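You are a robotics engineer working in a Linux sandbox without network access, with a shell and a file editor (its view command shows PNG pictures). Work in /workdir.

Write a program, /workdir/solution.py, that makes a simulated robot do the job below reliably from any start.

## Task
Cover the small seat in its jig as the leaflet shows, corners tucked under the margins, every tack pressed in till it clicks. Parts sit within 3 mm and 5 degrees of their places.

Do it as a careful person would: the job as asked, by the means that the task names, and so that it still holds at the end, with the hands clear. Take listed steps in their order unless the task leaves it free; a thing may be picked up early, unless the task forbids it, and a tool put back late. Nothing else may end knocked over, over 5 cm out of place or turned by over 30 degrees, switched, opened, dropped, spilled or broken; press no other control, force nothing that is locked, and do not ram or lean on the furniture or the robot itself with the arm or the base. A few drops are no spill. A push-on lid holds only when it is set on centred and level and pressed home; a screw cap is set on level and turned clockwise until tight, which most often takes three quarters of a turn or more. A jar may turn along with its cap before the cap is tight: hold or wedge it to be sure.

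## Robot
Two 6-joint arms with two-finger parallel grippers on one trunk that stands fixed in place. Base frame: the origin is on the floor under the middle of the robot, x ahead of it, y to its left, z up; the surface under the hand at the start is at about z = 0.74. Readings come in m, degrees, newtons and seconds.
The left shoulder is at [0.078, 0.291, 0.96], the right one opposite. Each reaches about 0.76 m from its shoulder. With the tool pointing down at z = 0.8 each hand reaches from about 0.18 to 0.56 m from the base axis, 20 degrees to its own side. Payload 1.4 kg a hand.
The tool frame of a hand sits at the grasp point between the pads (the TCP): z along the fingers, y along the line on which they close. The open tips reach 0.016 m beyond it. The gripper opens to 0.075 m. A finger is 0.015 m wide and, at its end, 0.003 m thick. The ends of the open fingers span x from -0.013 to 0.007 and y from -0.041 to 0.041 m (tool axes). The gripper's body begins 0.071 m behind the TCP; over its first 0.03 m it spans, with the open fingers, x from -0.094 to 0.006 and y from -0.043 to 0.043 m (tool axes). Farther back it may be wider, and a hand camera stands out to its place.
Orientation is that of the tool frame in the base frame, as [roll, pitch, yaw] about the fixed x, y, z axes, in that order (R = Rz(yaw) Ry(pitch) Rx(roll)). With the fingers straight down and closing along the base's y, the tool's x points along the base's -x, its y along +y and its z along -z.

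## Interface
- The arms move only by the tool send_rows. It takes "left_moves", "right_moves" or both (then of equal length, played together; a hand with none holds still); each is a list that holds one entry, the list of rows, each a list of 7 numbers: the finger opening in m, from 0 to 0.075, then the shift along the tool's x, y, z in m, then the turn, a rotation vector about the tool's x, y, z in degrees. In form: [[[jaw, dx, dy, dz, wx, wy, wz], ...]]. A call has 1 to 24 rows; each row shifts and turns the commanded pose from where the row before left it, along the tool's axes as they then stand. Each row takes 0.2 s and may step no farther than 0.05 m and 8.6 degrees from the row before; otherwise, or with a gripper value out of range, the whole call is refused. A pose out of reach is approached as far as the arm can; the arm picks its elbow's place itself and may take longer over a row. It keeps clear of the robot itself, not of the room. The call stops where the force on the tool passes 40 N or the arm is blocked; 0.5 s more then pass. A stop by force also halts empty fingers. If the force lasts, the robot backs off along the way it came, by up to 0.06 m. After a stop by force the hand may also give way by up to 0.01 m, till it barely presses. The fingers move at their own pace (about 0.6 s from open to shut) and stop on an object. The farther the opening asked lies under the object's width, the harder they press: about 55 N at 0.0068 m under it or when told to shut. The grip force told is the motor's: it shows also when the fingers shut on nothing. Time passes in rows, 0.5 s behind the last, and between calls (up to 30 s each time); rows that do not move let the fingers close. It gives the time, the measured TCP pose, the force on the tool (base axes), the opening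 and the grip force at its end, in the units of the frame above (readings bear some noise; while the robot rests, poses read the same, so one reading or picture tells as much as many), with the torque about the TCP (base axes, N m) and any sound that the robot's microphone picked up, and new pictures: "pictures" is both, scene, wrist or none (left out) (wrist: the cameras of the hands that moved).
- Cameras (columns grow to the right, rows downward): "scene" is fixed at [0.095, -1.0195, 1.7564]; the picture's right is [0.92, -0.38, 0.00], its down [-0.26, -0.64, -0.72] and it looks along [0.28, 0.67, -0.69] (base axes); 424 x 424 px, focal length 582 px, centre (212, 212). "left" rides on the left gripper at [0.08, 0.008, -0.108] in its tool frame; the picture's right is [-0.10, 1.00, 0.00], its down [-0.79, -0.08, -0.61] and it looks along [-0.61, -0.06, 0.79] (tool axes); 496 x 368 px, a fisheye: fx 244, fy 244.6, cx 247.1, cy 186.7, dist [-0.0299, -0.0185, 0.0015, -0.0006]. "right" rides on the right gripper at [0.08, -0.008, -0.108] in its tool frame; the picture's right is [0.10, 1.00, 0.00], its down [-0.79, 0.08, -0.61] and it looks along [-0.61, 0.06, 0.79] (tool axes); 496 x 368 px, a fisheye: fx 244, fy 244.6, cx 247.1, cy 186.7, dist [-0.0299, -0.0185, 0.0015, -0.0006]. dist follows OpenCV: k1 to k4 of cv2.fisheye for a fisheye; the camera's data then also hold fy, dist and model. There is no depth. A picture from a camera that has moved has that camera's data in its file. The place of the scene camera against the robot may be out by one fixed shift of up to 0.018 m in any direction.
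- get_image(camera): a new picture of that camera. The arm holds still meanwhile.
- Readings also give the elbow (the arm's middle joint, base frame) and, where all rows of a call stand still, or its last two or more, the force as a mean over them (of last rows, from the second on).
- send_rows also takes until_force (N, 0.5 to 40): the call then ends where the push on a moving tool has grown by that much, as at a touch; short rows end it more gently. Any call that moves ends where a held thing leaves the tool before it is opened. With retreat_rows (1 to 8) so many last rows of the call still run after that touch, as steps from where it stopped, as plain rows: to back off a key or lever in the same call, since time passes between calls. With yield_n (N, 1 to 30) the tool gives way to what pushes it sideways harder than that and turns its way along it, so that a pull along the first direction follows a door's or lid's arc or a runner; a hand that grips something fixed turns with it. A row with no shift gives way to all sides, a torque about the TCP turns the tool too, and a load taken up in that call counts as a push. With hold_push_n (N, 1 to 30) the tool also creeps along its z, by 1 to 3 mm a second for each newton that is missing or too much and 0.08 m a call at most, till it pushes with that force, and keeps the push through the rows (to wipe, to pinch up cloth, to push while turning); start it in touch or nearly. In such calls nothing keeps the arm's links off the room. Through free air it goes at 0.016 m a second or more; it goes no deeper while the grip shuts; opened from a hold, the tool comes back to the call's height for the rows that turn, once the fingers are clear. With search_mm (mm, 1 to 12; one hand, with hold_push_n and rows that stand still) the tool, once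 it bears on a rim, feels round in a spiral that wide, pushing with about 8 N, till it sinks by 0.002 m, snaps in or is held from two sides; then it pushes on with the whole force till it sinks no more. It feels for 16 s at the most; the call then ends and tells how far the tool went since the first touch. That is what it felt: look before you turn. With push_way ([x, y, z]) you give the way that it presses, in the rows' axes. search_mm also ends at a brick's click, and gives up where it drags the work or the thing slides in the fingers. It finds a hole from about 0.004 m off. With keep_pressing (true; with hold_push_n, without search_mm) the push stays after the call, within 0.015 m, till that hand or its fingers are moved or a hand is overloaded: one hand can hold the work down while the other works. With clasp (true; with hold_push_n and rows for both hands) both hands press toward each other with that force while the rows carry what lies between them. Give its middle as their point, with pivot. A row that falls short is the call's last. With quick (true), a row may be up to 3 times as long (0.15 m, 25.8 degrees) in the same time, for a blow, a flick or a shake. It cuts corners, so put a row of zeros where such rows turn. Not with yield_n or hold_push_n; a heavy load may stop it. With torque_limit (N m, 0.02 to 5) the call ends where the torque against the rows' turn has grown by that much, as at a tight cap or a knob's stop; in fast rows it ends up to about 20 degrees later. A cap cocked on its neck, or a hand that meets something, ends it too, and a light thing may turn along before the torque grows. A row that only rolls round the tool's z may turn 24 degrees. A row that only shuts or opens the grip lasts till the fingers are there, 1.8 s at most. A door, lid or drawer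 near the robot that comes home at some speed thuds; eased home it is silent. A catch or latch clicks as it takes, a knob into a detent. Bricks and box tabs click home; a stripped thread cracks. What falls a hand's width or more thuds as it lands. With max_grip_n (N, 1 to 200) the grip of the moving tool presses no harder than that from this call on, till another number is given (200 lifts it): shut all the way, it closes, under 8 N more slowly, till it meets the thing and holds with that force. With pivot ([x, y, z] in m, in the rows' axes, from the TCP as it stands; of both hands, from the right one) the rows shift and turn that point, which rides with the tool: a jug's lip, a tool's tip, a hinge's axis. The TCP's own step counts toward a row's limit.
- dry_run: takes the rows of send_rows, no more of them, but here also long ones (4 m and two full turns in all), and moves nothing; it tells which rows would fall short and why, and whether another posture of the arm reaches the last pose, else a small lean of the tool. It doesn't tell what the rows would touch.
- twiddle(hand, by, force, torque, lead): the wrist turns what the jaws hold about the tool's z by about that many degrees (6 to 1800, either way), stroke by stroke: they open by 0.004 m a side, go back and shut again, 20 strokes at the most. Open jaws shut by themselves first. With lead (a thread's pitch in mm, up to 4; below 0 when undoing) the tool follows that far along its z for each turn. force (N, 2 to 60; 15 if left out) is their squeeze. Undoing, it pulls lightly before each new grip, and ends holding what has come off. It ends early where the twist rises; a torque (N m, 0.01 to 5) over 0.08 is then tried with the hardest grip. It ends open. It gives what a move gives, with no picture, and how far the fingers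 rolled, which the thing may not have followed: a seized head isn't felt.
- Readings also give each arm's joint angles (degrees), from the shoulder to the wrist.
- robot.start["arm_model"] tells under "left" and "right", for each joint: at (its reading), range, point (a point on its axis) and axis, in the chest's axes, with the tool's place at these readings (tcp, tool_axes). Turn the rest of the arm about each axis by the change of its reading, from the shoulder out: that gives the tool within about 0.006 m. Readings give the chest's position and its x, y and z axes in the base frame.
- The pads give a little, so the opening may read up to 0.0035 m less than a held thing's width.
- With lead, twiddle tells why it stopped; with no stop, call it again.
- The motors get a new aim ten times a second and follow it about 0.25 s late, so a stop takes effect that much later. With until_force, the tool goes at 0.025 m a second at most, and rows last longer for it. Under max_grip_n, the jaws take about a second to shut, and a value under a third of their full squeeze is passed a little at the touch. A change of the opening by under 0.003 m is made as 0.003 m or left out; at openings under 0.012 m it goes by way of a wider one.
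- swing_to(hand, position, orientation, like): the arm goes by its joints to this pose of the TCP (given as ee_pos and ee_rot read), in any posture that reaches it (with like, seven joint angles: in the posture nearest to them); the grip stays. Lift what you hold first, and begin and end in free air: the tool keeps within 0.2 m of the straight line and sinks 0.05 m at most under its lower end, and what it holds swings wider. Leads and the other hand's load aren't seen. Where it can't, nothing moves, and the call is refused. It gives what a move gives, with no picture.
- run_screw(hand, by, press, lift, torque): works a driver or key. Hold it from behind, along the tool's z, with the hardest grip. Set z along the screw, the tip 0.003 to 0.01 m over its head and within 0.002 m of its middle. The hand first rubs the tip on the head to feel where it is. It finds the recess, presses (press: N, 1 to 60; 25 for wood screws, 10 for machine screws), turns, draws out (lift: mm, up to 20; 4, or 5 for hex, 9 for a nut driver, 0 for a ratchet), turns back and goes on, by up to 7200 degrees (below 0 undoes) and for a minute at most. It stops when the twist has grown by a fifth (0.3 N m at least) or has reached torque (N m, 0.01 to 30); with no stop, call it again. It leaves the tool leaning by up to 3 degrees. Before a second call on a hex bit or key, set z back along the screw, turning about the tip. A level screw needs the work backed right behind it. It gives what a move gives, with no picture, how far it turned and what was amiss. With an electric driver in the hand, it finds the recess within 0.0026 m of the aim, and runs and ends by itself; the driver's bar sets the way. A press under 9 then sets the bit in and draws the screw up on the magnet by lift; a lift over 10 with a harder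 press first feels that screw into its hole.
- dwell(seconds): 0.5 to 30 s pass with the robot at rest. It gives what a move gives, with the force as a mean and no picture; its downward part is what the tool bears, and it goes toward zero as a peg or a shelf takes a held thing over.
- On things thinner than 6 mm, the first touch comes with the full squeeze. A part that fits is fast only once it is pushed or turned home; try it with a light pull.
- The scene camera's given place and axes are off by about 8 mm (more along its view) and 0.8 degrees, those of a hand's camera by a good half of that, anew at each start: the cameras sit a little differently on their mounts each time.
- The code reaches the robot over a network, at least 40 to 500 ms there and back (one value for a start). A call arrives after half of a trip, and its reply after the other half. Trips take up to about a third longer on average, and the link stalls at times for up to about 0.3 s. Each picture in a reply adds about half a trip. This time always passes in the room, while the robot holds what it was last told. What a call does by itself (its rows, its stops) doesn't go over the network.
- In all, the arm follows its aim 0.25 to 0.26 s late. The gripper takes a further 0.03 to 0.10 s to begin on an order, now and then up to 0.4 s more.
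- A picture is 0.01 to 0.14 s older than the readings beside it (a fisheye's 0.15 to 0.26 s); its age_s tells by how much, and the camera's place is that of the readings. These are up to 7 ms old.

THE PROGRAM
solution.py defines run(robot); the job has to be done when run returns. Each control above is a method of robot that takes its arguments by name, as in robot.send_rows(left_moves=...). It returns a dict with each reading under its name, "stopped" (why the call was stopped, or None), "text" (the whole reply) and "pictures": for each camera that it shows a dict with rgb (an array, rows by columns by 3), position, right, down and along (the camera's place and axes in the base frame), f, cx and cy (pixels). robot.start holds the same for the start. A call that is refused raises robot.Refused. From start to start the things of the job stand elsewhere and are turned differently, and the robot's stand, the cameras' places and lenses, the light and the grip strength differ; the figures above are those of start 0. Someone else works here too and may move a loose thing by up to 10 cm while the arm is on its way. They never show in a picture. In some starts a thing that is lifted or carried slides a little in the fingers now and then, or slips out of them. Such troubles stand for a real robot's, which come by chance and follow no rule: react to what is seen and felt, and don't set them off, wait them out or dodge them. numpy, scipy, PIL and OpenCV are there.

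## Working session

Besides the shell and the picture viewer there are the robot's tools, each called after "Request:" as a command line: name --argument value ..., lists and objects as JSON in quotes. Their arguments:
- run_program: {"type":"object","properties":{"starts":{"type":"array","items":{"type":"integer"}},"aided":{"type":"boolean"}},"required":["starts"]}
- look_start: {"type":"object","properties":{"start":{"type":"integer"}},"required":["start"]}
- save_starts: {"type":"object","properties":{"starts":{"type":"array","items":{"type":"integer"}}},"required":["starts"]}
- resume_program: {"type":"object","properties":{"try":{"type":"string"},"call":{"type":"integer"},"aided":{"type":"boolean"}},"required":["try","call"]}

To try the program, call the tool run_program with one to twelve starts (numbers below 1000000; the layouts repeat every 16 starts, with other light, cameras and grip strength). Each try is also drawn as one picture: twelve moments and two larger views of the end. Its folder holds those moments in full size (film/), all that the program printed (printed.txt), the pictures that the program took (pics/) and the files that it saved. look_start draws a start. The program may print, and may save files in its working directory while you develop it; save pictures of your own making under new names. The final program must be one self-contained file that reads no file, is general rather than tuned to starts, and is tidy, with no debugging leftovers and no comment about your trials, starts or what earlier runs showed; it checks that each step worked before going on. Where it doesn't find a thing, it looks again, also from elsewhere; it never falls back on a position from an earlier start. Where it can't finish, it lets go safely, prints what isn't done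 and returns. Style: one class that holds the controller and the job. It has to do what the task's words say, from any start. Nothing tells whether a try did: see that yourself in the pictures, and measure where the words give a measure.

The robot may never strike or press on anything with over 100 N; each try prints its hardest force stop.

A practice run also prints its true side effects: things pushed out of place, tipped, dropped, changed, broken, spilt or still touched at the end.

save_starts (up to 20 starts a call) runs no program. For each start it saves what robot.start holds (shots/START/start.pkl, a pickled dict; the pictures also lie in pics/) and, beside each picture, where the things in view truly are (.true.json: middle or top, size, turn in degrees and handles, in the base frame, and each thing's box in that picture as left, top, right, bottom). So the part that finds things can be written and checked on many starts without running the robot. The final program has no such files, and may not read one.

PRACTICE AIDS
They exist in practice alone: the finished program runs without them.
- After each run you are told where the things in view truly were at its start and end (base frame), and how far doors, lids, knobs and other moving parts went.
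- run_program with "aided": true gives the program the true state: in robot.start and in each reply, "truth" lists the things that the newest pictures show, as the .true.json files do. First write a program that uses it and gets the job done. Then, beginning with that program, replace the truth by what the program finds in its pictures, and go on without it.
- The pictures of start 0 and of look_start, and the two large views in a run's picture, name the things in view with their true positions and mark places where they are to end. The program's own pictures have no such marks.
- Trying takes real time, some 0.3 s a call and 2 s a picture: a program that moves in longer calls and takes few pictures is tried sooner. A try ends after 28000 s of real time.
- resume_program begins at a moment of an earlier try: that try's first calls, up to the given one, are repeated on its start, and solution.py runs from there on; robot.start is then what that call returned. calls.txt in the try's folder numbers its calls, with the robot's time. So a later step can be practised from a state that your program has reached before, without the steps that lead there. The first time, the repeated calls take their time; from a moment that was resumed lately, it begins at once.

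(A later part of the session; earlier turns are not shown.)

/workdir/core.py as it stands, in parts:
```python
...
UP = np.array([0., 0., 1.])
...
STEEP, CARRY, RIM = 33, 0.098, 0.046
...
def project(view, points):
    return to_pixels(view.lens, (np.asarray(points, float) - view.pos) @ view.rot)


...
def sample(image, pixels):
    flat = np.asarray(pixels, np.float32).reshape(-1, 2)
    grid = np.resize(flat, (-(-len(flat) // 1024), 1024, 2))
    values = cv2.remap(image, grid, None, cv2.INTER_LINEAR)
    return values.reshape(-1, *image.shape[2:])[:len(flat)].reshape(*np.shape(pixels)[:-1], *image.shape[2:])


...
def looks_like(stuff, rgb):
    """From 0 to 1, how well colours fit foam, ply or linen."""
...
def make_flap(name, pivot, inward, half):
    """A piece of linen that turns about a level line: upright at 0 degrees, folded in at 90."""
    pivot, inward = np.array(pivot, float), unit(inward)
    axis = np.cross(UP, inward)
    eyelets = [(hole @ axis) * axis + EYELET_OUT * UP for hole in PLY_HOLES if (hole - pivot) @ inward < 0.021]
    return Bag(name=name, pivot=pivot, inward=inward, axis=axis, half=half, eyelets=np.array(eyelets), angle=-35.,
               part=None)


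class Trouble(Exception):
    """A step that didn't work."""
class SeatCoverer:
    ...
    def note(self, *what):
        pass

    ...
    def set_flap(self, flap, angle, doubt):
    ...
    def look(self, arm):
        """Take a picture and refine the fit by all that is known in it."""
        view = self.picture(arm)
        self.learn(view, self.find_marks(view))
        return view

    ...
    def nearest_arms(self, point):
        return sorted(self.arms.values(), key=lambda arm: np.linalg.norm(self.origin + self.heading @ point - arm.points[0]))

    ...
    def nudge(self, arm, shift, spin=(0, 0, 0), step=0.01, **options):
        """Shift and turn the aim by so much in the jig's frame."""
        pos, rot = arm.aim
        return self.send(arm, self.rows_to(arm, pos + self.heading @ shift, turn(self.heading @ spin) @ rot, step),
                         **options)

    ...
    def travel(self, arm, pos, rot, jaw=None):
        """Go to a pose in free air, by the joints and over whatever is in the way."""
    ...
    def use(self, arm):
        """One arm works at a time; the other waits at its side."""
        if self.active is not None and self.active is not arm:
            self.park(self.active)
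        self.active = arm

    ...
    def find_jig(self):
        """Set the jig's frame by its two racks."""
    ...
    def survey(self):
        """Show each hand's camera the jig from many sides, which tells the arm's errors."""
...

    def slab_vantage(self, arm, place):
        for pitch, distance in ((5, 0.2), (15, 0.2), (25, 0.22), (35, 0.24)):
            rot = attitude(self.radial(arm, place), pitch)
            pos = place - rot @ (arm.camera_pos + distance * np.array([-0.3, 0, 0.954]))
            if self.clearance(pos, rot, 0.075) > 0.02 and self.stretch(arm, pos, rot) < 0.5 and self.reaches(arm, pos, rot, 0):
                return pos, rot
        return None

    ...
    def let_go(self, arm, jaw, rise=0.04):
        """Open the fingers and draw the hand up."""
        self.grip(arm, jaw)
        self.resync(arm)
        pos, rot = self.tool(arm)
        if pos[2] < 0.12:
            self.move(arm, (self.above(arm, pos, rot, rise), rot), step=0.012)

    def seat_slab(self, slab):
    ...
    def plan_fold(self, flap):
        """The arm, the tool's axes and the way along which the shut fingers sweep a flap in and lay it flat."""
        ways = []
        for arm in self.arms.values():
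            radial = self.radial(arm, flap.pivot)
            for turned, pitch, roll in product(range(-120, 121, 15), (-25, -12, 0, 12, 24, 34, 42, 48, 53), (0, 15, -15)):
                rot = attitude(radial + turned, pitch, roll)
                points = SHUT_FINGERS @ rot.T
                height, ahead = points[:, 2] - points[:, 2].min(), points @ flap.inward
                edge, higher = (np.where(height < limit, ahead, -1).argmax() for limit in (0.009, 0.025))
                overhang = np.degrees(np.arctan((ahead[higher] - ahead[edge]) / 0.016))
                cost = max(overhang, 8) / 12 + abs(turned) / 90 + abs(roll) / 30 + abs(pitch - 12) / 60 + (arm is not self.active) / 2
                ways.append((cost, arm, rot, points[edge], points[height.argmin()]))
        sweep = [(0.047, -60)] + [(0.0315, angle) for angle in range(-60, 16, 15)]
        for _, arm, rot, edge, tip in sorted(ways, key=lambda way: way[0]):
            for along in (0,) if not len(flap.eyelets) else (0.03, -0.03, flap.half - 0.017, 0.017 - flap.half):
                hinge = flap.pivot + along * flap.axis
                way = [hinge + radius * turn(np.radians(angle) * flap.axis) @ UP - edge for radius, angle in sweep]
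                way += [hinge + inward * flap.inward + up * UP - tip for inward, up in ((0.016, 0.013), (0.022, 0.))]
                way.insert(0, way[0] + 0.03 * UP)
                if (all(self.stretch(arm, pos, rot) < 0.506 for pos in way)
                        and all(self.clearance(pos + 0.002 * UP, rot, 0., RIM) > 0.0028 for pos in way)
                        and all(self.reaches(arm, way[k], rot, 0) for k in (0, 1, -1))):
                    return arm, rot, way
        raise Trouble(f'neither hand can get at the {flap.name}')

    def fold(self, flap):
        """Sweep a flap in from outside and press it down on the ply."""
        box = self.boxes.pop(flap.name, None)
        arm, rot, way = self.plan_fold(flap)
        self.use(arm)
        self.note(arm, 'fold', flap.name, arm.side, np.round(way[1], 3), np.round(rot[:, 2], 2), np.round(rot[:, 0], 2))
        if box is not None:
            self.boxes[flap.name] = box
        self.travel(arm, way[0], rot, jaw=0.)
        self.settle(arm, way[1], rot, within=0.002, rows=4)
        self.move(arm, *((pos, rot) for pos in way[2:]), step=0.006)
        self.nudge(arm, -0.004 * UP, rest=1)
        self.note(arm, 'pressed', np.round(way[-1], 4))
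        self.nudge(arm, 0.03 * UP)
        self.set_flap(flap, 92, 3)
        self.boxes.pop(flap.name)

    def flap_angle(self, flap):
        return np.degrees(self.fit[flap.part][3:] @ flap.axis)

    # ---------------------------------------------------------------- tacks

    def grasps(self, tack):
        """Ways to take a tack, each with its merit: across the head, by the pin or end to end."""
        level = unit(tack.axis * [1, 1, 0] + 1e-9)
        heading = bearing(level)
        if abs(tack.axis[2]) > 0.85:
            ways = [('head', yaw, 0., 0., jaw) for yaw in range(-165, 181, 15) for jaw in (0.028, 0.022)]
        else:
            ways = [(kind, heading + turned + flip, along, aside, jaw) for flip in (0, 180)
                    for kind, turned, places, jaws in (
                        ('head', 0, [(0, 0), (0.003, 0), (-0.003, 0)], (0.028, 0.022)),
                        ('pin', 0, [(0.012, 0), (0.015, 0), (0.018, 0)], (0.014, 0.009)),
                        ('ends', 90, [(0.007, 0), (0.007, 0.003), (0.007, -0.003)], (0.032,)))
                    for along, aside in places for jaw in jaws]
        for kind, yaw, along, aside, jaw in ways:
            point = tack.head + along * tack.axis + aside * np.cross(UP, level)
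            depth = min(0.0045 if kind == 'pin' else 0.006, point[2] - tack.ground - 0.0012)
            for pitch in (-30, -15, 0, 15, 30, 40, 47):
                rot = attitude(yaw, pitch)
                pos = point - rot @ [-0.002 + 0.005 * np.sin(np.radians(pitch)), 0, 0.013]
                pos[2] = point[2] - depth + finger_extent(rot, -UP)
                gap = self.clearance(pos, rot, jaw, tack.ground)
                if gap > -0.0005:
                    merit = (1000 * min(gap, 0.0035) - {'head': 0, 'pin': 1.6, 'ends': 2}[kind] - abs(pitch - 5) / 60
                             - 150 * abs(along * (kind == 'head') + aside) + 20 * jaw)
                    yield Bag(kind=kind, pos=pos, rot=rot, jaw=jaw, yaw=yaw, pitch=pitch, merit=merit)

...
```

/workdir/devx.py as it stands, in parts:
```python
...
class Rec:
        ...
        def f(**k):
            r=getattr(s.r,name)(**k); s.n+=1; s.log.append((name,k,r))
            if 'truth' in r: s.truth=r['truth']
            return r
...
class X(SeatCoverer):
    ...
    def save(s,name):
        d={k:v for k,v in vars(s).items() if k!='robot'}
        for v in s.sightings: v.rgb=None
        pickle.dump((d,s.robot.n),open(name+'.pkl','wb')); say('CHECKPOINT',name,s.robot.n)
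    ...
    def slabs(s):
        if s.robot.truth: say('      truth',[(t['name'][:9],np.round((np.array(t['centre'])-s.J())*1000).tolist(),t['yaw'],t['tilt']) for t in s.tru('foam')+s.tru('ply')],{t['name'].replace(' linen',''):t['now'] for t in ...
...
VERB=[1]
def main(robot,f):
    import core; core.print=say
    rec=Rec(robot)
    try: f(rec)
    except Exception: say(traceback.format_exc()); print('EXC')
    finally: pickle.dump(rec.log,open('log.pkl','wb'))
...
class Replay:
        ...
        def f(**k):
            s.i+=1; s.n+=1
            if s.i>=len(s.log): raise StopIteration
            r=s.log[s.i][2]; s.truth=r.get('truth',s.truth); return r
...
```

```bash
cd /workdir && cat devx.py solution.py o.sh so.sh; cat runs/012_start14/solution.py
```

```text
import sys, pickle, os, traceback
sys.path.insert(0,'/workdir')
from core import *
np.set_printoptions(precision=4,suppress=True,linewidth=200)
class Rec:
    "records calls"
    def __init__(s,robot):
        s.r=robot; s.start=robot.start; s.Refused=robot.Refused; s.log=[('start',{},robot.start)]; s.n=0; s.truth=robot.start.get('truth')
    def __getattr__(s,name):
        def f(**k):
            r=getattr(s.r,name)(**k); s.n+=1; s.log.append((name,k,r))
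            if 'truth' in r: s.truth=r['truth']
            return r
        return f
OUT=None
def say(*a):
    global OUT
    if OUT is None: OUT=open('out.txt','w')
    print(*a,file=OUT,flush=True)
class X(SeatCoverer):
    def tru(s,name):
        return [t for t in s.robot.truth if name in t['name']]
    def loc(s,c): return np.array(c)-s.J()
    def rep(s,arm,tag=''):
        p,R=s.tool(arm); r=s.reply
        extra=[l for l in r['text'].split('\n') if not l.startswith(('left','right','chest','time_s'))]
        say(f'#{s.robot.n}',tag,'t',r['time_s'],'p',np.round(p*1000,1),'lag',np.round((arm.now.pos-arm.aim[0])*1000,1),'F',arm.force,'w',arm.width,r[arm.side+'_grip_force'],*extra)
    def note(s,arm,tag,*a):
        if tag=='held' and a[0] is not None: a=(np.round(a[0][0]*1000,1),np.degrees(rotvec(a[0][1])).round(1))
        s.rep(arm,tag+' '+' '.join(str(x) for x in a))
        if tag=='down': s.picture(arm)
        if tag in ('held','down','found'): s.slabs()
    def flaps(s): say('   flaps',{t['name'].replace(' linen',''):t['now'] for t in s.tru('linen') if 'now' in t})
    def save(s,name):
        d={k:v for k,v in vars(s).items() if k!='robot'}
        for v in s.sightings: v.rgb=None
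        pickle.dump((d,s.robot.n),open(name+'.pkl','wb')); say('CHECKPOINT',name,s.robot.n)
    @classmethod
    def load(cls,robot,path):
        s=cls.__new__(cls); d,n=pickle.load(open(path,'rb')); vars(s).update(d); s.robot=robot; robot.n=n
        s.refresh(); return s
    def refresh(s):
        f=SeatCoverer.__new__(SeatCoverer); f.robot=Bag(start=pickle.load(open('/workdir/runs/015_start0/log.pkl','rb'))[0][2]); SeatCoverer.__init__(f,f.robot)
        for k,v in vars(f).items():
            if not hasattr(s,k): setattr(s,k,v)
        for n in ('foam','ply'):
            for k,v in vars(getattr(f,n)).items():
                if k not in ('part','covered'): setattr(getattr(s,n),k,v)
        for n,a in f.arms.items():
            for k,v in vars(a).items():
                if not hasattr(s.arms[n],k): setattr(s.arms[n],k,v)
    def snap(s,side): return s.robot.get_image(camera=side)
    def learn(s,v,m):
        arm=s.arms[v.side]; p0=s.tool(arm)[0]; n=SeatCoverer.learn(s,v,m)
        if VERB[0]: say('   look',v.side,len(m),n,'jump',np.round((s.tool(arm)[0]-p0)*1000,1))
        return n
    def slabs(s):
        if s.robot.truth: say('      truth',[(t['name'][:9],np.round((np.array(t['centre'])-s.J())*1000).tolist(),t['yaw'],t['tilt']) for t in s.tru('foam')+s.tru('ply')],{t['name'].replace(' linen',''):t['now'] for t in s.tru('linen') if abs(t.get('now',-35)+35)>1})
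    def J(s):
        c=np.array([[x,y,0.752] for x in (0.46,0.51,0.56) for y in (0.02,-0.03,-0.08,-0.13,-0.18)])
        return c[np.linalg.norm(c-s.origin,axis=1).argmin()]
VERB=[1]
def main(robot,f):
    import core; core.print=say
    rec=Rec(robot)
    try: f(rec)
    except Exception: say(traceback.format_exc()); print('EXC')
    finally: pickle.dump(rec.log,open('log.pkl','wb'))
def cam_at(s,arm,cam,R):
    return np.array(cam)-R@arm.camera_pos,R

def draw_tacks(s,views,found,name,K=3):
    ims=[]
    for v,ts in zip(views,found):
        for t in ts:
            c=project(v,t.head); x,y=int(c[0]),int(c[1]); r=30
            im=cv2.getRectSubPix(v.rgb,(2*r+1,2*r+1),(x,y)); im=cv2.resize((255*(im/255)**0.7).astype(np.uint8),None,fx=K,fy=K,interpolation=cv2.INTER_CUBIC)
            e1=unit(np.cross(t.axis,[0.3,0.2,1])); e2=np.cross(t.axis,e1); A=np.linspace(0,2*np.pi,24)[:,None]
            f=lambda P:((project(v,P)-[x-r,y-r]+0.5)*K-0.5).round().astype(np.int32)
            for k in (-1,1):
                for u in f(t.head+k*HEAD_HALF*t.axis+HEAD_RADIUS*(np.cos(A)*e1+np.sin(A)*e2)): cv2.circle(im,tuple(map(int,u)),0,(255,0,0))
            cv2.polylines(im,[f(t.head+np.outer([HEAD_HALF,PIN_END],t.axis))],False,(255,0,0))
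            cv2.putText(im,'%.2f %d %d %d'%(t.score,*(t.head*1000).round()),(0,10),0,0.4,(255,255,0)); ims.append(im)
    while len(ims)%10: ims.append(0*ims[0])
    cv2.imwrite(name,np.vstack([np.hstack(ims[i:i+10]) for i in range(0,len(ims),10)])[...,::-1])

class Replay:
    "plays the replies of a logged run back"
    class Refused(Exception): pass
    def __init__(s,run):
        s.log=pickle.load(open(f'/workdir/runs/{run}/log.pkl','rb')); s.start=s.log[0][2]; s.i=0; s.n=0; s.truth=s.start.get('truth')
    def __getattr__(s,name):
        if name.startswith('__'): raise AttributeError(name)
        def f(**k):
            s.i+=1; s.n+=1
            if s.i>=len(s.log): raise StopIteration
            r=s.log[s.i][2]; s.truth=r.get('truth',s.truth); return r
        return f
def show_marks(s,v,marks=None):
    im=(255*(v.rgb/255)**0.8).astype(np.uint8).copy()
    for m in (v.marks if marks is None else marks): cv2.circle(im,tuple(int(round(u)) for u in m[2]),5,(255,0,0),1)
    return im
def tile(ims,cols,name='/workdir/v/a.png'):
    ims=list(ims)
    while len(ims)%cols: ims.append(0*ims[0])
    cv2.imwrite(name,np.vstack([np.hstack(ims[i:i+cols]) for i in range(0,len(ims),cols)])[...,::-1])
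import sys; sys.path.insert(0,'/workdir')
from devx import *
def job(r):
    s=X.load(r,'/workdir/runs/018_start1/ply.pkl'); VERB[0]=1
    for f in s.corners+s.margins: s.set_flap(f,-47,9)
    f=s.margins[0]; s.boxes.pop(f.name); s.boxes.pop(s.corners[1].name)
    arm,rot,way=s.plan_fold(f); s.use(arm)
    s.travel(arm,way[0],rot,jaw=0.); s.settle(arm,way[1],rot,within=0.002,rows=4)
    for p in way[2:]:
        s.move(arm,(p,rot),step=0.006); s.picture(arm); s.rep(arm,str((p*1000).round(1))); say(s.tru('back linen margin'))
def run(robot): main(robot,job)
#!/bin/bash
# show out.txt of a run
for d in runs/$1*; do echo "== $d"; cat $d/out.txt | grep -v '^  File\|^    [a-z~^]\|^Trace\|^ *[~^]*$' | sed 's/drilled s/ply/; s/firm foam/foam/; s/\.0,/,/g; s/\.0\]/]/g; s/  */ /g' | cut -c1-${2:-200} | sed -n "${3:-1,400}p"; done
#!/bin/bash
# show out.txt of runs from a checkpoint on
for d in runs/$1_start*; do echo "== $d"; sed -n "/CHECKPOINT ${2:-surveyed}/,\$p" $d/out.txt | grep -v '^  File\|^    [a-z~^]\|^Trace\|^ *[~^]*$' | cut -c1-${3:-200}; done
import sys; sys.path.insert(0,'/workdir')
from devx import *
import time
def job(r):
    s=X.load(r,'/workdir/runs/008_start14/surveyed.pkl'); L,A=s.arms['left'],s.arms['right']
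    s.travel(L,s.loc((0.25,0.48,1.0)),attitude(40,0))
    def near(p):
        t=min(s.tru('tack'),key=lambda t:np.linalg.norm(s.loc(t['centre'])-p)); say('   truth',np.round(s.loc(t['centre'])*1000),t['tilt'],t['yaw'])
    def find(views,p):
        v=views[0]; px=min(s.spot_tacks(v),key=lambda q:np.linalg.norm(q-project(v,p))); t=s.fit_tack(views,px)
        say('   tack',np.round(t.head*1000,1),round(bearing(t.axis)),t.axis[2].round(2),t.score.round(2),'mid',np.round((t.head+0.007*t.axis)*1000,1)); near(t.head); return t
    def overhead(p,yaw):
        s.travel(A,*s.vantage(A,np.array([p[0],p[1],0.])),jaw=0.05,rest=1,pictures='wrist'); return s.look(A)
    def take(g,t,v0,force=25):
        s.travel(A,g.pos+[0,0,0.025],g.rot,jaw=g.jaw,rest=1,pictures='wrist'); v=s.look(A)
        t2=find([v,v0],t.head); g.pos=g.pos+t2.head-t.head
        s.move(A,(g.pos+[0,0,0.006],g.rot),step=0.01,rest=1); s.settle(A,g.pos+[0,0,0.006],g.rot); s.rep(A,'over')
        s.nudge(A,g.pos-s.tool(A)[0],step=0.004,rest=1); s.rep(A,'down'); say('   want',np.round(g.pos*1000,1))
        s.grip(A,0,force,pictures='wrist'); s.rep(A,'grip'); s.look(A); p,R=s.tool(A)
        held=Bag(head=R.T@(t2.head-p),axis=R.T@t2.axis); say('   held',held.head,held.axis)
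        s.tacks=[k for k in s.tacks if k is not t]
        s.nudge(A,[0,0,0.025],rest=1,pictures='wrist'); s.rep(A,'lift'); s.look(A); near(t2.head+[0,0,0.025])
        return held
    v=overhead((-0.17,-0.2),0)
    s.tacks=[t for t in (s.fit_tack([v],p) for p in s.spot_tacks(v)) if t is not None and t.score>0.6 and t.head[0]<-0.1]
    say([np.round(t.head*1000) for t in s.tacks])
    for n,p in enumerate([(-0.173,-0.137,0.008),(-0.228,-0.118,-0.004),(-0.195,-0.288,0.008)]):
        p=np.array(p); v=overhead(p,20); t=find([v],p)
        s.tacks=[k for k in s.tacks if np.linalg.norm(k.head-t.head)>0.012]+[t]
        t0=time.time(); G=sorted(s.grasps(t),key=lambda g:-g.merit); 
        def plan():
            for g in G:
                if not s.reaches(A,g.pos,g.rot): continue
                held=Bag(head=g.rot.T@(t.head-g.pos),axis=g.rot.T@t.axis)
                for place in s.lay_bys(A):
                    if s.lay_down(A,held,place): return g,place
        g,place=plan(); spot=place.head; say(place)
        say('grasp',len(G),g,time.time()-t0)
        h=take(g,t,v)
        P,Rp=s.lay_down(A,h,place)
        s.travel(A,P+[0,0,0.02],Rp,rest=1,pictures='wrist'); s.look(A); s.move(A,(P+[0,0,0.0005],Rp),step=0.006,rest=1); s.rep(A,'put'); say('   want',P)
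        s.grip(A,0.026); s.nudge(A,[0,0,0.03],rest=1,pictures='wrist'); v=s.look(A); t=find([v],spot); s.tacks.append(t)
        g=s.steep_grasp(A,t,-1); say('steep',s.clearance(g.pos,g.rot,g.jaw,0))
        h=take(g,t,v)
        hole=RACK_HOLES[9-n]; P,R=s.stand_pose(A,h,hole)
        say('rack',R@h.axis,s.clearance(P-[0,0,0.011],R,0.016,0.015))
        s.travel(A,P+[0,0,0.012],R,rest=1,pictures='wrist'); s.look(A); s.move(A,(P+[0,0,0.004],R),rest=1); s.settle(A,P+[0,0,0.004],R); s.rep(A,'over hole'); say('   want',P); near(hole)
        s.nudge(A,[0,0,-0.015],step=0.003,rest=1,pictures='wrist'); s.rep(A,'in'); near(hole)
        s.grip(A,0.026); s.nudge(A,[0,0,0.03],rest=1,pictures='wrist'); s.look(A); near(hole)
        v=overhead(hole,0); t=find([v],hole+[0,0,0.006]); s.tacks.append(t)
    s.save('end')
def run(robot): main(robot,job)
```

View /workdir/start0/pics/000_scene.png

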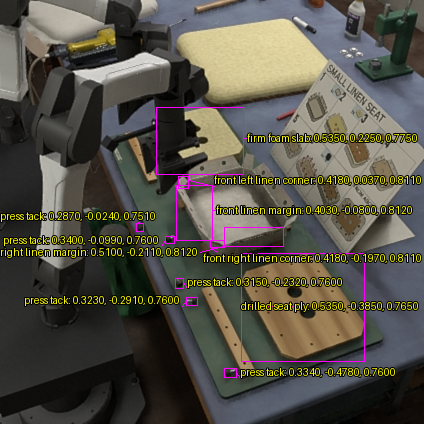

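```bash
cd /workdir && ls runs | tr '\n' ' '; ls runs/023_start1; cat runs/023_start1/solution.py; ./o.sh 023 220
```

```text
002_start1 003_start0 004_start0 005_start0 005_start7 006_start0 006_start4 007_start0 008_start14 009_start14 010_start14 011_start14 012_start14 013_start0 013_start1 013_start4 014_start0 014_start1 014_start4 015_start0 015_start1 015_start4 016_start0 017_start0 018_start0 018_start1 018_start4 019_start1 019_start3 019_start4 020_start3 021_start4 022_start14 022_start3 022_start4 023_start1 024_start1 calls.txt
film
film.png
folded.pkl
log.pkl
out.txt
pics
printed.txt
solution.py
import sys; sys.path.insert(0,'/workdir')
from devx import *
def job(r):
    s=X.load(r,'/workdir/runs/018_start1/ply.pkl'); VERB[0]=1
    for f in s.corners+s.margins: s.set_flap(f,-47,9)
    for f in s.corners+s.margins:
        s.fold(f)
        if f is s.margins[0]: s.ply.covered=True
        s.look(s.active); s.flaps()
    s.save('folded')
def run(robot): main(robot,job)
== runs/023_start1
#86 fold back left corner left [0.117 0.143 0.074] [ 0.67 -0.07 -0.74] [-0.74 0.07 -0.67] t 244.2 p [-312.2 528.7 247.1] lag [0.5 1. 0.1] F [-0.0928 0.5014 -0.2 ] w 0.0528 0.0
#90 pressed [0.064 0.0925 0.0588] t 257.9 p [65.7 96. 61.8] lag [1.8 3.6 7. ] F [ 4.0867 -0.9585 1.9 ] w 0.0 13.0
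 look left 12 12 jump [ 0.8 -0.9 0.6]
 flaps {'back left corner': 90.7, 'left margin': -36.3, 'back margin': -60, 'front left corner': -36.3, 'front margin': -60, 'back right corner': -56.3}
#94 fold back right corner right [ 0.115 -0.144 0.074] [ 0.67 0.19 -0.72] [-0.74 0.17 -0.65] t 267.4 p [-325.8 -472.2 247. ] lag [1.3 0.2 0.1] F [ 0.9942 -0.4142 0.1 ] w 0.0749 0.0
#98 pressed [ 0.0642 -0.0959 0.0589] t 280.7 p [ 67.4 -95.7 61.6] lag [3.3 0.1 6.7] F [0.2014 0.0971 0.6 ] w 0.0 7.8
 look right 13 13 jump [ 0.6 -1.6 0.4]
 flaps {'back right corner': 90.7, 'right margin': -57.9, 'back margin': -60, 'back left corner': 90.7, 'front margin': -60, 'left margin': -36.4}
#100 fold front left corner right [-0.127 0.138 0.078] [ 0.6 0.06 -0.8 ] [-0.67 -0.51 -0.54] t 283.2 p [ 63.9 -97.8 82.4] lag [-0.6 -0.5 -2.9] F [-0.2985 0.1043 -0.7 ] w 0.0 8.5
#104 pressed [-0.0729 0.0944 0.0595] t 296.6 p [-73.2 97. 62.4] lag [0.4 1.9 6.9] F [-0.7956 0.3114 0. ] w 0.0 8.7
 look right 18 18 jump [-0.8 -0.1 0. ]
 flaps {'front left corner': 90.7, 'left margin': -36.4, 'front margin': -60, 'back left corner': 90.7, 'back margin': -60, 'back right corner': 90.7}
#106 fold front right corner right [-0.125 -0.15 0.073] [ 0.6 0.44 -0.67] [-0.54 -0.39 -0.74] t 299.1 p [-74.5 94.2 81.3] lag [-0. -1. -4.2] F [-0.0857 1.0013 -1. ] w 0.0 8.1
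#110 pressed [-0.0735 -0.1004 0.0582] t 314.0 p [ -71.3 -101.5 60.2] lag [ 2. -0.4 6. ] F [-0.5028 -0.1928 -0.1 ] w 0.0 8.1
 look right 7 7 jump [ 0.8 -1.3 0.6]
 flaps {'front right corner': 90.7, 'right margin': -58.1, 'front margin': -60, 'back right corner': 90.7, 'front left corner': 90.7}
#112 fold back margin right [ 0.141 -0.082 0.074] [ 0.79 0.13 -0.6 ] [-0.59 -0.1 -0.8 ] t 316.5 p [ -73.4 -102.9 83.3] lag [-0.7 -0.9 -1.4] F [ 0.1986 -0.1028 -1. ] w 0.0 8.4
#116 pressed [ 0.067 -0.0817 0.0595] t 331.2 p [ 69.8 -83.7 61.6] lag [ 2.4 -0.8 6.1] F [-0.6985 0.11 0.5 ] w 0.0 8.5
 look right 4 4 jump [ 0.4 -1.3 -0.2]
 flaps {'back right corner': 90.7, 'right margin': -58.1, 'back margin': -40.8, 'front right corner': 90.7, 'back left corner': 90.7, 'front margin': -60.0}
#119 fold left margin left [0.015 0.167 0.076] [ 0.55 -0.08 -0.83] [-0.82 0.11 -0.56] t 339.6 p [-313.3 526.8 246.3] lag [-0.7 -0.2 -0.5] F [ 0.6071 0.4914 -0.5 ] w 0.0 12.0
#123 pressed [0.0266 0.0974 0.0614] t 353.2 p [ 25.5 100.5 61.9] lag [-1.1 3.1 4.5] F [-2.3812 1.3341 1.1 ] w 0.0 12.5
 look left 6 6 jump [-0.1 -0.2 0.1]
 flaps {'left margin': 91.2, 'back left corner': 90.7, 'front left corner': 90.7, 'back margin': -40.8, 'front margin': -60, 'back right corner': 90.7}
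#126 fold right margin right [-0.045 -0.166 0.078] [ 0.21 0.01 -0.98] [-0.98 -0.02 -0.21] t 361.1 p [-326.4 -472.9 246.2] lag [ 0.6 -0.6 -0.6] F [-0.5057 -0.3928 0.4 ] w 0.0 8.3
#130 pressed [-0.0314 -0.102 0.0626] t 374.5 p [ -29.9 -103.3 64.2] lag [ 1.6 -1.3 5.7] F [-1.7084 -0.5757 1.9 ] w 0.0 8.8
 look right 6 6 jump [ 0.3 -0.4 -0.1]
 flaps {'right margin': 91.2, 'front right corner': 90.7, 'back right corner': 90.7, 'front margin': -60.0}
#132 fold front margin right [-0.152 0.024 0.075] [ 0.62 0.41 -0.67] [-0.56 -0.37 -0.74] t 377.1 p [ -31.8 -103.2 87.1] lag [-0.7 -0.9 -1.3] F [ 0.5999 -0.0086 0.4 ] w 0.0 7.9
#136 pressed [-0.0788 0.0242 0.0602] t 391.8 p [-78.1 26.5 62.1] lag [1.3 1.4 6. ] F [-0.8056 -0.3885 0.6 ] w 0.0 8.3
 look right 2 2 jump [-1.4 -0.6 -1.1]
 flaps {'front margin': 91.2, 'front left corner': 90.7, 'left margin': 91.2, 'front right corner': 90.7, 'right margin': 91.2, 'back left corner': 90.7}
CHECKPOINT folded 138
```

```bash
cd /workdir && cp core.py old_core4.py && python3 - <<'EOF'
import re
s=open('core.py').read()
s=s.replace("""                ways.append((cost, arm, rot, points[edge], points[height.argmin()]))
        sweep = [(0.047, -60)] + [(0.0315, angle) for angle in range(-60, 16, 15)]
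        for _, arm, rot, edge, tip in sorted(ways, key=lambda way: way[0]):
            for along""","""                ways.append((cost, arm, rot, points[edge], points[height.argmin()], overhang))
        for _, arm, rot, edge, tip, overhang in sorted(ways, key=lambda way: way[0]):
            reach = 0.0315 - 0.002 * (overhang > 30) - 0.001 * min(flap.tries, 2)
            sweep = [(0.047, -60)] + [(reach, angle) for angle in range(-60, 16, 15)]
            for along""")
s=s.replace("""eyelets=np.array(eyelets), angle=-35.,
               part=None)""","""eyelets=np.array(eyelets), part=None,
               tries=0)""")
s=s.replace("""        self.nudge(arm, 0.03 * UP)
        self.set_flap(flap, 92, 3)
        self.boxes.pop(flap.name)

    def flap_angle(self, flap):
        return np.degrees(self.fit[flap.part][3:] @ flap.axis)
""","""        self.nudge(arm, 0.03 * UP)
        self.set_flap(flap, 91.3, 1.5)
        self.boxes.pop(flap.name)

    def lies_flat(self, view, flap):
        \"\"\"Whether a margin's eyelets show flat on the ply, or a corner's linen covers it.\"\"\"
        if len(flap.eyelets):
            return sum(mark[0] == flap.part for mark in view.marks) >= 2
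        pixels = project(view, [flap.pivot + inward * flap.inward + along * flap.axis
                                for inward in (0.018, 0.022, 0.026) for along in (-0.003, 0, 0.003)])
        shares = looks_like('linen', sample(view.rgb, pixels)) * sample(view.free, pixels)
        self.note(self.active, 'corner', flap.name, shares.mean())
        return shares.mean() > 0.7

    def fold_flaps(self, flaps):
        for _ in range(4):
            for flap in flaps:
                try:
                    self.fold(flap)
                except Trouble as trouble:
                    print(f'{trouble}; trying again')
                    self.let_go(self.active, 0.)
                    self.set_flap(flap, 91.3, 1.5)
                flap.tries += 1
            for place in [np.array([0.01, 0, RIM])] + [flap.pivot + 0.02 * flap.inward for flap in flaps]:
                view = self.look_at(place) if flaps else None
                flaps = [flap for flap in flaps if view is None or not self.lies_flat(view, flap)]
            if not flaps:
                return
            for flap in flaps:
                self.set_flap(flap, 0, 45)
                flap.part = None
        raise Trouble(f'the {flaps[0].name} doesn\\'t stay down')
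""")
s=s.replace("""    def slab_vantage(self, arm, place):
""","""    def look_at(self, place):
        \"\"\"Look down on a place from well above, with the working arm if it can; None if neither gets there.\"\"\"
        for arm in [self.active] + self.nearest_arms(place):
            pose = self.slab_vantage(arm, place)
            if pose is not None:
                self.use(arm)
                self.travel(arm, *pose, jaw=0.075)
                return self.look(arm)
        return None

    def slab_vantage(self, arm, place):
""")
open('core.py','w').write(s)
d=open('devx.py').read()
d=d.replace("""        for n,a in f.arms.items():""","""        for fl in s.corners+s.margins:
            if not hasattr(fl,'tries'): fl.tries=0
        for n,a in f.arms.items():""")
open('devx.py','w').write(d)
EOF
cat > solution.py <<'EOF'
import sys; sys.path.insert(0,'/workdir')
from devx import *
def job(r):
    s=X(r); VERB[0]=0
    s.find_jig(); s.survey(); s.save('surveyed')
    s.seat_slab(s.foam); s.seat_slab(s.ply); s.save('ply')
    VERB[0]=1
    s.fold_flaps(s.corners); s.flaps()
    s.ply.covered=True
    s.fold_flaps(s.margins); s.flaps(); s.slabs()
    s.save('folded')
def run(robot): main(robot,job)
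EOF
cat runs/022_start14/solution.py
```

```text
import sys; sys.path.insert(0,'/workdir')
from devx import *
def job(r):
    s=X(r); s.find_jig(); VERB[0]=0
    s.survey()
    s.save('surveyed')
    s.seat_slab(s.foam); s.foam.part=None; s.save('foam')
    s.seat_slab(s.ply); s.save('ply')
def run(robot): main(robot,job)
```

Request:
run_program --starts '[0,1,2,6]' --aided true

```text
start 0: the program ran to its end; ended at 349 s after 146 calls; force stops 0; side effects: none; picture: runs/025_start0/film.png
truly, at the start (base frame, m): firm foam slab middle [0.535, 0.225, 0.775], turned -90.0 degrees; drilled seat ply middle [0.535, -0.385, 0.765], turned -90.0 degrees; press tack middle [0.369, 0.065, 0.76], turned 102.0 degrees; press tack middle [0.4, 0.233, 0.76], turned 176.0 degrees; press tack middle [0.331, 0.334, 0.76], turned -90.0 degrees; press tack middle [0.453, 0.385, 0.748], turned 67.0 degrees; press tack middle [0.41, 0.267, 0.76], turned 49.0 degrees; press tack middle [0.34, -0.099, 0.76], turned -162.0 degrees; press tack middle [0.287, -0.024, 0.751], turned 170.0 degrees; press tack middle [0.334, -0.478, 0.76], turned 177.0 degrees; press tack middle [0.323, -0.291, 0.76], turned -22.0 degrees; press tack middle [0.315, -0.232, 0.76], turned -87.0 degrees; front linen margin middle [0.403, -0.08, 0.812], turned to -35.1 degrees (shut -60.0, open 93.0); front right linen corner middle [0.418, -0.197, 0.811], turned to -35.1 degrees (shut -60.0, open 93.0); front left linen corner middle [0.418, 0.037, 0.811], turned to -35.1 degrees (shut -60.0, open 93.0); right linen margin middle [0.51, -0.211, 0.812], turned to -35.1 degrees (shut -60.0, open 93.0)
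truly, at the end (base frame, m): firm foam slab middle [0.509, -0.078, 0.771], turned -90.0 degrees; drilled seat ply middle [0.509, -0.078, 0.79], turned -90.0 degrees; press tack middle [0.372, 0.065, 0.76], turned 15.0 degrees; press tack middle [0.4, 0.236, 0.76], turned 90.0 degrees; press tack middle [0.453, 0.385, 0.748], turned 67.0 degrees; press tack middle [0.413, 0.265, 0.76], turned -37.0 degrees; press tack middle [0.342, -0.102, 0.76], turned -75.0 degrees; press tack middle [0.287, -0.024, 0.751], turned 170.0 degrees; press tack middle [0.334, -0.475, 0.76], turned 90.0 degrees; press tack middle [0.325, -0.288, 0.76], turned 65.0 degrees; press tack middle [0.318, -0.232, 0.76], turned 0.0 degrees; back linen margin middle [0.589, -0.079, 0.798], turned to 91.2 degrees (shut -60.0, open 93.0); back right linen corner middle [0.582, -0.176, 0.796], turned to 90.7 degrees (shut -60.0, open 93.0); sewn linen cover middle [0.51, -0.079, 0.774], turned -90.0 degrees; back left linen corner middle [0.582, 0.018, 0.796], turned to 90.7 degrees (shut -60.0, open 93.0); right linen margin middle [0.509, -0.183, 0.798], turned to 91.2 degrees (shut -60.0, open 93.0)
truly, parts that move: front linen margin turns from -60 (shut) to 93 (open) degrees: -35.1 at the start, -44.4 to 91.2 on the way, 91.2 at the end; front right linen corner turns from -60 (shut) to 93 (open) degrees: -35.1 at the start, -36.5 to 90.7 on the way, 90.7 at the end; front left linen corner turns from -60 (shut) to 93 (open) degrees: -35.1 at the start, -36 to 90.8 on the way, 90.7 at the end; right linen margin turns from -60 (shut) to 93 (open) degrees: -35.1 at the start, -36.2 to 91.3 on the way, 91.2 at the end; left linen margin turns from -60 (shut) to 93 (open) degrees: -35.1 at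 the start, -35.8 to 91.3 on the way, 91.2 at the end; back left linen corner turns from -60 (shut) to 93 (open) degrees: -35.1 at the start, -36.1 to 91 on the way, 90.7 at the end; yellow air stapler magazine slide slides from 0 (shut) to 110 (open) mm: 0 at the start, 0 to 0 on the way, 0 at the end; back right linen corner turns from -60 (shut) to 93 (open) degrees: -35.1 at the start, -36.1 to 91.2 on the way, 90.7 at the end

start 1: the program ran to its end; ended at 391 s after 148 calls; force stops 0; side effects: none; picture: runs/025_start1/film.png
truly, at the start (base frame, m): firm foam slab middle [0.585, 0.275, 0.775], turned -90.0 degrees; drilled seat ply middle [0.585, -0.335, 0.765], turned -90.0 degrees; press tack middle [0.398, 0.15, 0.76], turned 53.0 degrees; press tack middle [0.336, 0.083, 0.748], turned -107.0 degrees; press tack middle [0.372, 0.002, 0.76], turned 58.0 degrees; press tack middle [0.365, 0.331, 0.76], turned 5.0 degrees; press tack middle [0.419, 0.411, 0.76], turned -2.0 degrees; press tack middle [0.423, -0.077, 0.76], turned -34.0 degrees; press tack middle [0.341, -0.42, 0.748], turned 100.0 degrees; press tack middle [0.377, -0.367, 0.76], turned 12.0 degrees; press tack middle [0.428, -0.175, 0.76], turned -54.0 degrees; press tack middle [0.452, -0.334, 0.76], turned -99.0 degrees; front left linen corner middle [0.468, 0.087, 0.811], turned to -35.1 degrees (shut -60.0, open 93.0); front linen margin middle [0.454, -0.03, 0.812], turned to -35.1 degrees (shut -60.0, open 93.0); left linen margin middle [0.56, 0.101, 0.812], turned to -35.1 degrees (shut -60.0, open 93.0); front right linen corner middle [0.468, -0.147, 0.811], turned to -35.1 degrees (shut -60.0, open 93.0)
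truly, at the end (base frame, m): firm foam slab middle [0.56, -0.027, 0.771], turned -90.0 degrees; drilled seat ply middle [0.559, -0.028, 0.79], turned -90.0 degrees; press tack middle [0.398, 0.15, 0.76], turned 53.0 degrees; press tack middle [0.336, 0.083, 0.748], turned -107.0 degrees; press tack middle [0.372, 0.002, 0.76], turned 58.0 degrees; press tack middle [0.365, 0.331, 0.76], turned 5.0 degrees; press tack middle [0.419, 0.411, 0.76], turned 5.0 degrees; press tack middle [0.423, -0.077, 0.76], turned -34.0 degrees; press tack middle [0.428, -0.175, 0.76], turned -54.0 degrees; press tack middle [0.452, -0.334, 0.76], turned -99.0 degrees; front linen margin middle [0.481, -0.028, 0.798], turned to 91.2 degrees (shut -60.0, open 93.0); sewn linen cover middle [0.56, -0.029, 0.774], turned -90.0 degrees; back linen margin middle [0.639, -0.029, 0.798], turned to 91.2 degrees (shut -60.0, open 93.0); right linen margin middle [0.56, -0.133, 0.798], turned to 90.5 degrees (shut -60.0, open 93.0); front right linen corner middle [0.488, -0.126, 0.796], turned to 90.7 degrees (shut -60.0, open 93.0); left linen margin middle [0.56, 0.076, 0.798], turned to 91.2 degrees (shut -60.0, open 93.0)
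truly, parts that move: front left linen corner turns from -60 (shut) to 93 (open) degrees: -35.1 at the start, -36.2 to 90.7 on the way, 90.7 at the end; front linen margin turns from -60 (shut) to 93 (open) degrees: -35.1 at the start, -57.2 to 91.2 on the way, 91.2 at the end; left linen margin turns from -60 (shut) to 93 (open) degrees: -35.1 at the start, -35.8 to 91.2 on the way, 91.2 at the end; front right linen corner turns from -60 (shut) to 93 (open) degrees: -35.1 at the start, -35.8 to 90.7 on the way, 90.7 at the end; right linen margin turns from -60 (shut) to 93 (open) degrees: -35.1 at the start, -35.5 to 91.2 on the way, 90.5 at the end; back right linen corner turns from -60 (shut) to 93 (open) degrees: -35.1 at the start, -35.5 to 90.7 on the way, 90.7 at the end; back left linen corner turns from -60 (shut) to 93 (open) degrees: -35.1 at the start, -37.9 to 90.7 on the way, 90.7 at the end; back linen margin turns from -60 (shut) to 93 (open) degrees: -35.1 at the start, -35.9 to 91.2 on the way, 91.2 at the end
/workdir/core.py:197: RuntimeWarning: divide by zero encountered in divide
  weight = np.clip(0.92 - red[window] / level, 0, 0.45) * inner
/workdir/core.py:197: RuntimeWarning: invalid value encountered in divide
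  weight = np.clip(0.92 - red[window] / level, 0, 0.45) * inner

start 2: the program ran to its end; ended at 417 s after 208 calls; force stops 0; side effects: none; picture: runs/025_start2/film.png
truly, at the start (base frame, m): firm foam slab middle [0.535, 0.275, 0.775], turned -90.0 degrees; drilled seat ply middle [0.535, -0.335, 0.765], turned -90.0 degrees; press tack middle [0.29, 0.115, 0.75], turned -173.0 degrees; press tack middle [0.354, 0.441, 0.748], turned 165.0 degrees; press tack middle [0.312, 0.213, 0.76], turned -88.0 degrees; press tack middle [0.284, 0.028, 0.748], turned -50.0 degrees; press tack middle [0.366, 0.23, 0.766], turned -10.0 degrees; press tack middle [0.351, -0.142, 0.76], turned -3.0 degrees; press tack middle [0.343, -0.504, 0.748], turned 4.0 degrees; press tack middle [0.331, -0.398, 0.76], turned 135.0 degrees; press tack middle [0.332, -0.245, 0.76], turned -3.0 degrees; press tack middle [0.357, -0.206, 0.76], turned -167.0 degrees; front left linen corner middle [0.418, 0.087, 0.811], turned to -35.1 degrees (shut -60.0, open 93.0); front linen margin middle [0.404, -0.03, 0.812], turned to -35.1 degrees (shut -60.0, open 93.0); front right linen corner middle [0.418, -0.147, 0.811], turned to -35.1 degrees (shut -60.0, open 93.0); left linen margin middle [0.51, 0.101, 0.812], turned to -35.1 degrees (shut -60.0, open 93.0)
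truly, at the end (base frame, m): firm foam slab middle [0.508, -0.032, 0.771], turned -90.0 degrees; drilled seat ply middle [0.535, -0.335, 0.765], turned -90.0 degrees; press tack middle [0.29, 0.115, 0.75], turned 179.0 degrees; press tack middle [0.284, 0.028, 0.748], turned -50.0 degrees; press tack middle [0.365, 0.23, 0.766], turned -10.0 degrees; press tack middle [0.351, -0.145, 0.76], turned -90.0 degrees; press tack middle [0.343, -0.504, 0.748], turned 4.0 degrees; press tack middle [0.333, -0.395, 0.76], turned 48.0 degrees; press tack middle [0.332, -0.248, 0.76], turned -89.0 degrees; press tack middle [0.358, -0.21, 0.76], turned -81.0 degrees; front linen margin middle [0.398, -0.032, 0.809], turned to -51.0 degrees (shut -60.0, open 93.0); sewn linen cover middle [0.508, -0.032, 0.774], turned -90.0 degrees; back linen margin middle [0.617, -0.032, 0.811], turned to -41.5 degrees (shut -60.0, open 93.0); covering jig middle [0.48, -0.03, 0.753], turned -90.0 degrees; right linen margin middle [0.508, -0.166, 0.81], turned to -46.5 degrees (shut -60.0, open 93.0); left linen margin middle [0.509, 0.102, 0.81], turned to -44.2 degrees (shut -60.0, open 93.0)
truly, parts that move: front left linen corner turns from -60 (shut) to 93 (open) degrees: -35.1 at the start, -35.8 to -35.1 on the way, -35.8 at the end; front linen margin turns from -60 (shut) to 93 (open) degrees: -35.1 at the start, -51 to -35.1 on the way, -51 at the end; front right linen corner turns from -60 (shut) to 93 (open) degrees: -35.1 at the start, -35.9 to -35.1 on the way, -35.9 at the end; left linen margin turns from -60 (shut) to 93 (open) degrees: -35.1 at the start, -44.2 to -35.1 on the way, -44.2 at the end; back left linen corner turns from -60 (shut) to 93 (open) degrees: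 -35.1 at the start, -35.1 to -35.1 on the way, -35.1 at the end; right linen margin turns from -60 (shut) to 93 (open) degrees: -35.1 at the start, -46.5 to -35.1 on the way, -46.5 at the end; back right linen corner turns from -60 (shut) to 93 (open) degrees: -35.1 at the start, -35.1 to -35.1 on the way, -35.1 at the end; back linen margin turns from -60 (shut) to 93 (open) degrees: -35.1 at the start, -41.5 to -35.1 on the way, -41.5 at the end
/workdir/core.py:197: RuntimeWarning: divide by zero encountered in divide
  weight = np.clip(0.92 - red[window] / level, 0, 0.45) * inner
/workdir/core.py:197: RuntimeWarning: invalid value encountered in divide
  weight = np.clip(0.92 - red[window] / level, 0, 0.45) * inner
EXC

start 6: the program ran to its end; ended at 286 s after 144 calls; force stops 0; side effects: none; picture: runs/025_start6/film.png
truly, at the start (base frame, m): firm foam slab middle [0.485, 0.275, 0.775], turned -90.0 degrees; drilled seat ply middle [0.485, -0.335, 0.765], turned -90.0 degrees; press tack middle [0.261, 0.162, 0.76], turned -80.0 degrees; press tack middle [0.334, 0.433, 0.748], turned -92.0 degrees; press tack middle [0.271, 0.241, 0.76], turned 25.0 degrees; press tack middle [0.265, 0.02, 0.76], turned -135.0 degrees; press tack middle [0.235, 0.308, 0.748], turned 16.0 degrees; press tack middle [0.257, -0.163, 0.76], turned -101.0 degrees; press tack middle [0.261, -0.425, 0.76], turned -63.0 degrees; press tack middle [0.27, -0.236, 0.76], turned -65.0 degrees; press tack middle [0.27, -0.202, 0.76], turned -64.0 degrees; press tack middle [0.36, -0.403, 0.76], turned 6.0 degrees; front right linen corner middle [0.368, -0.147, 0.811], turned to -35.1 degrees (shut -60.0, open 93.0); right linen margin middle [0.46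, -0.161, 0.812], turned to -35.1 degrees (shut -60.0, open 93.0); front left linen corner middle [0.368, 0.087, 0.811], turned to -35.1 degrees (shut -60.0, open 93.0); left linen margin middle [0.46, 0.101, 0.812], turned to -35.1 degrees (shut -60.0, open 93.0)
truly, at the end (base frame, m): firm foam slab middle [0.458, -0.028, 0.771], turned -90.0 degrees; drilled seat ply middle [0.458, -0.028, 0.79], turned -90.0 degrees; press tack middle [0.265, 0.163, 0.76], turned 6.0 degrees; press tack middle [0.334, 0.433, 0.748], turned -92.0 degrees; press tack middle [0.273, 0.238, 0.76], turned -61.0 degrees; press tack middle [0.267, 0.017, 0.76], turned -48.0 degrees; press tack middle [0.235, 0.308, 0.748], turned 16.0 degrees; press tack middle [0.26, -0.164, 0.76], turned -14.0 degrees; press tack middle [0.273, -0.235, 0.76], turned 21.0 degrees; press tack middle [0.273, -0.201, 0.76], turned 23.0 degrees; front right linen corner middle [0.366, -0.146, 0.811], turned to -35.6 degrees (shut -60.0, open 93.0); right linen margin middle [0.458, -0.16, 0.812], turned to -36.9 degrees (shut -60.0, open 93.0); front linen margin middle [0.352, -0.029, 0.812], turned to -35.4 degrees (shut -60.0, open 93.0); sewn linen cover middle [0.458, -0.029, 0.774], turned -90.0 degrees; covering jig middle [0.43, -0.03, 0.753], turned -90.0 degrees; back right linen corner middle [0.551, -0.146, 0.811], turned to -35.5 degrees (shut -60.0, open 93.0)
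truly, parts that move: front right linen corner turns from -60 (shut) to 93 (open) degrees: -35.1 at the start, -35.6 to -35.1 on the way, -35.6 at the end; right linen margin turns from -60 (shut) to 93 (open) degrees: -35.1 at the start, -36.9 to -35.1 on the way, -36.9 at the end; front left linen corner turns from -60 (shut) to 93 (open) degrees: -35.1 at the start, -35.2 to -35.1 on the way, -35.2 at the end; left linen margin turns from -60 (shut) to 93 (open) degrees: -35.1 at the start, -35.1 to -35 on the way, -35.1 at the end; back right linen corner turns from -60 (shut) to 93 (open) degrees: -35.1 at the start, -35.5 to -35.1 on the way, -35.5 at the end; front linen margin turns from -60 (shut) to 93 (open) degrees: -35.1 at the start, -35.4 to -35.1 on the way, -35.4 at the end; yellow air stapler magazine slide slides from 0 (shut) to 110 (open) mm: 0 at the start, 0 to 0 on the way, 0 at the end; back left linen corner turns from -60 (shut) to 93 (open) degrees: -35.1 at the start, -35.2 to -35.1 on the way, -35.2 at the end
EXC
```

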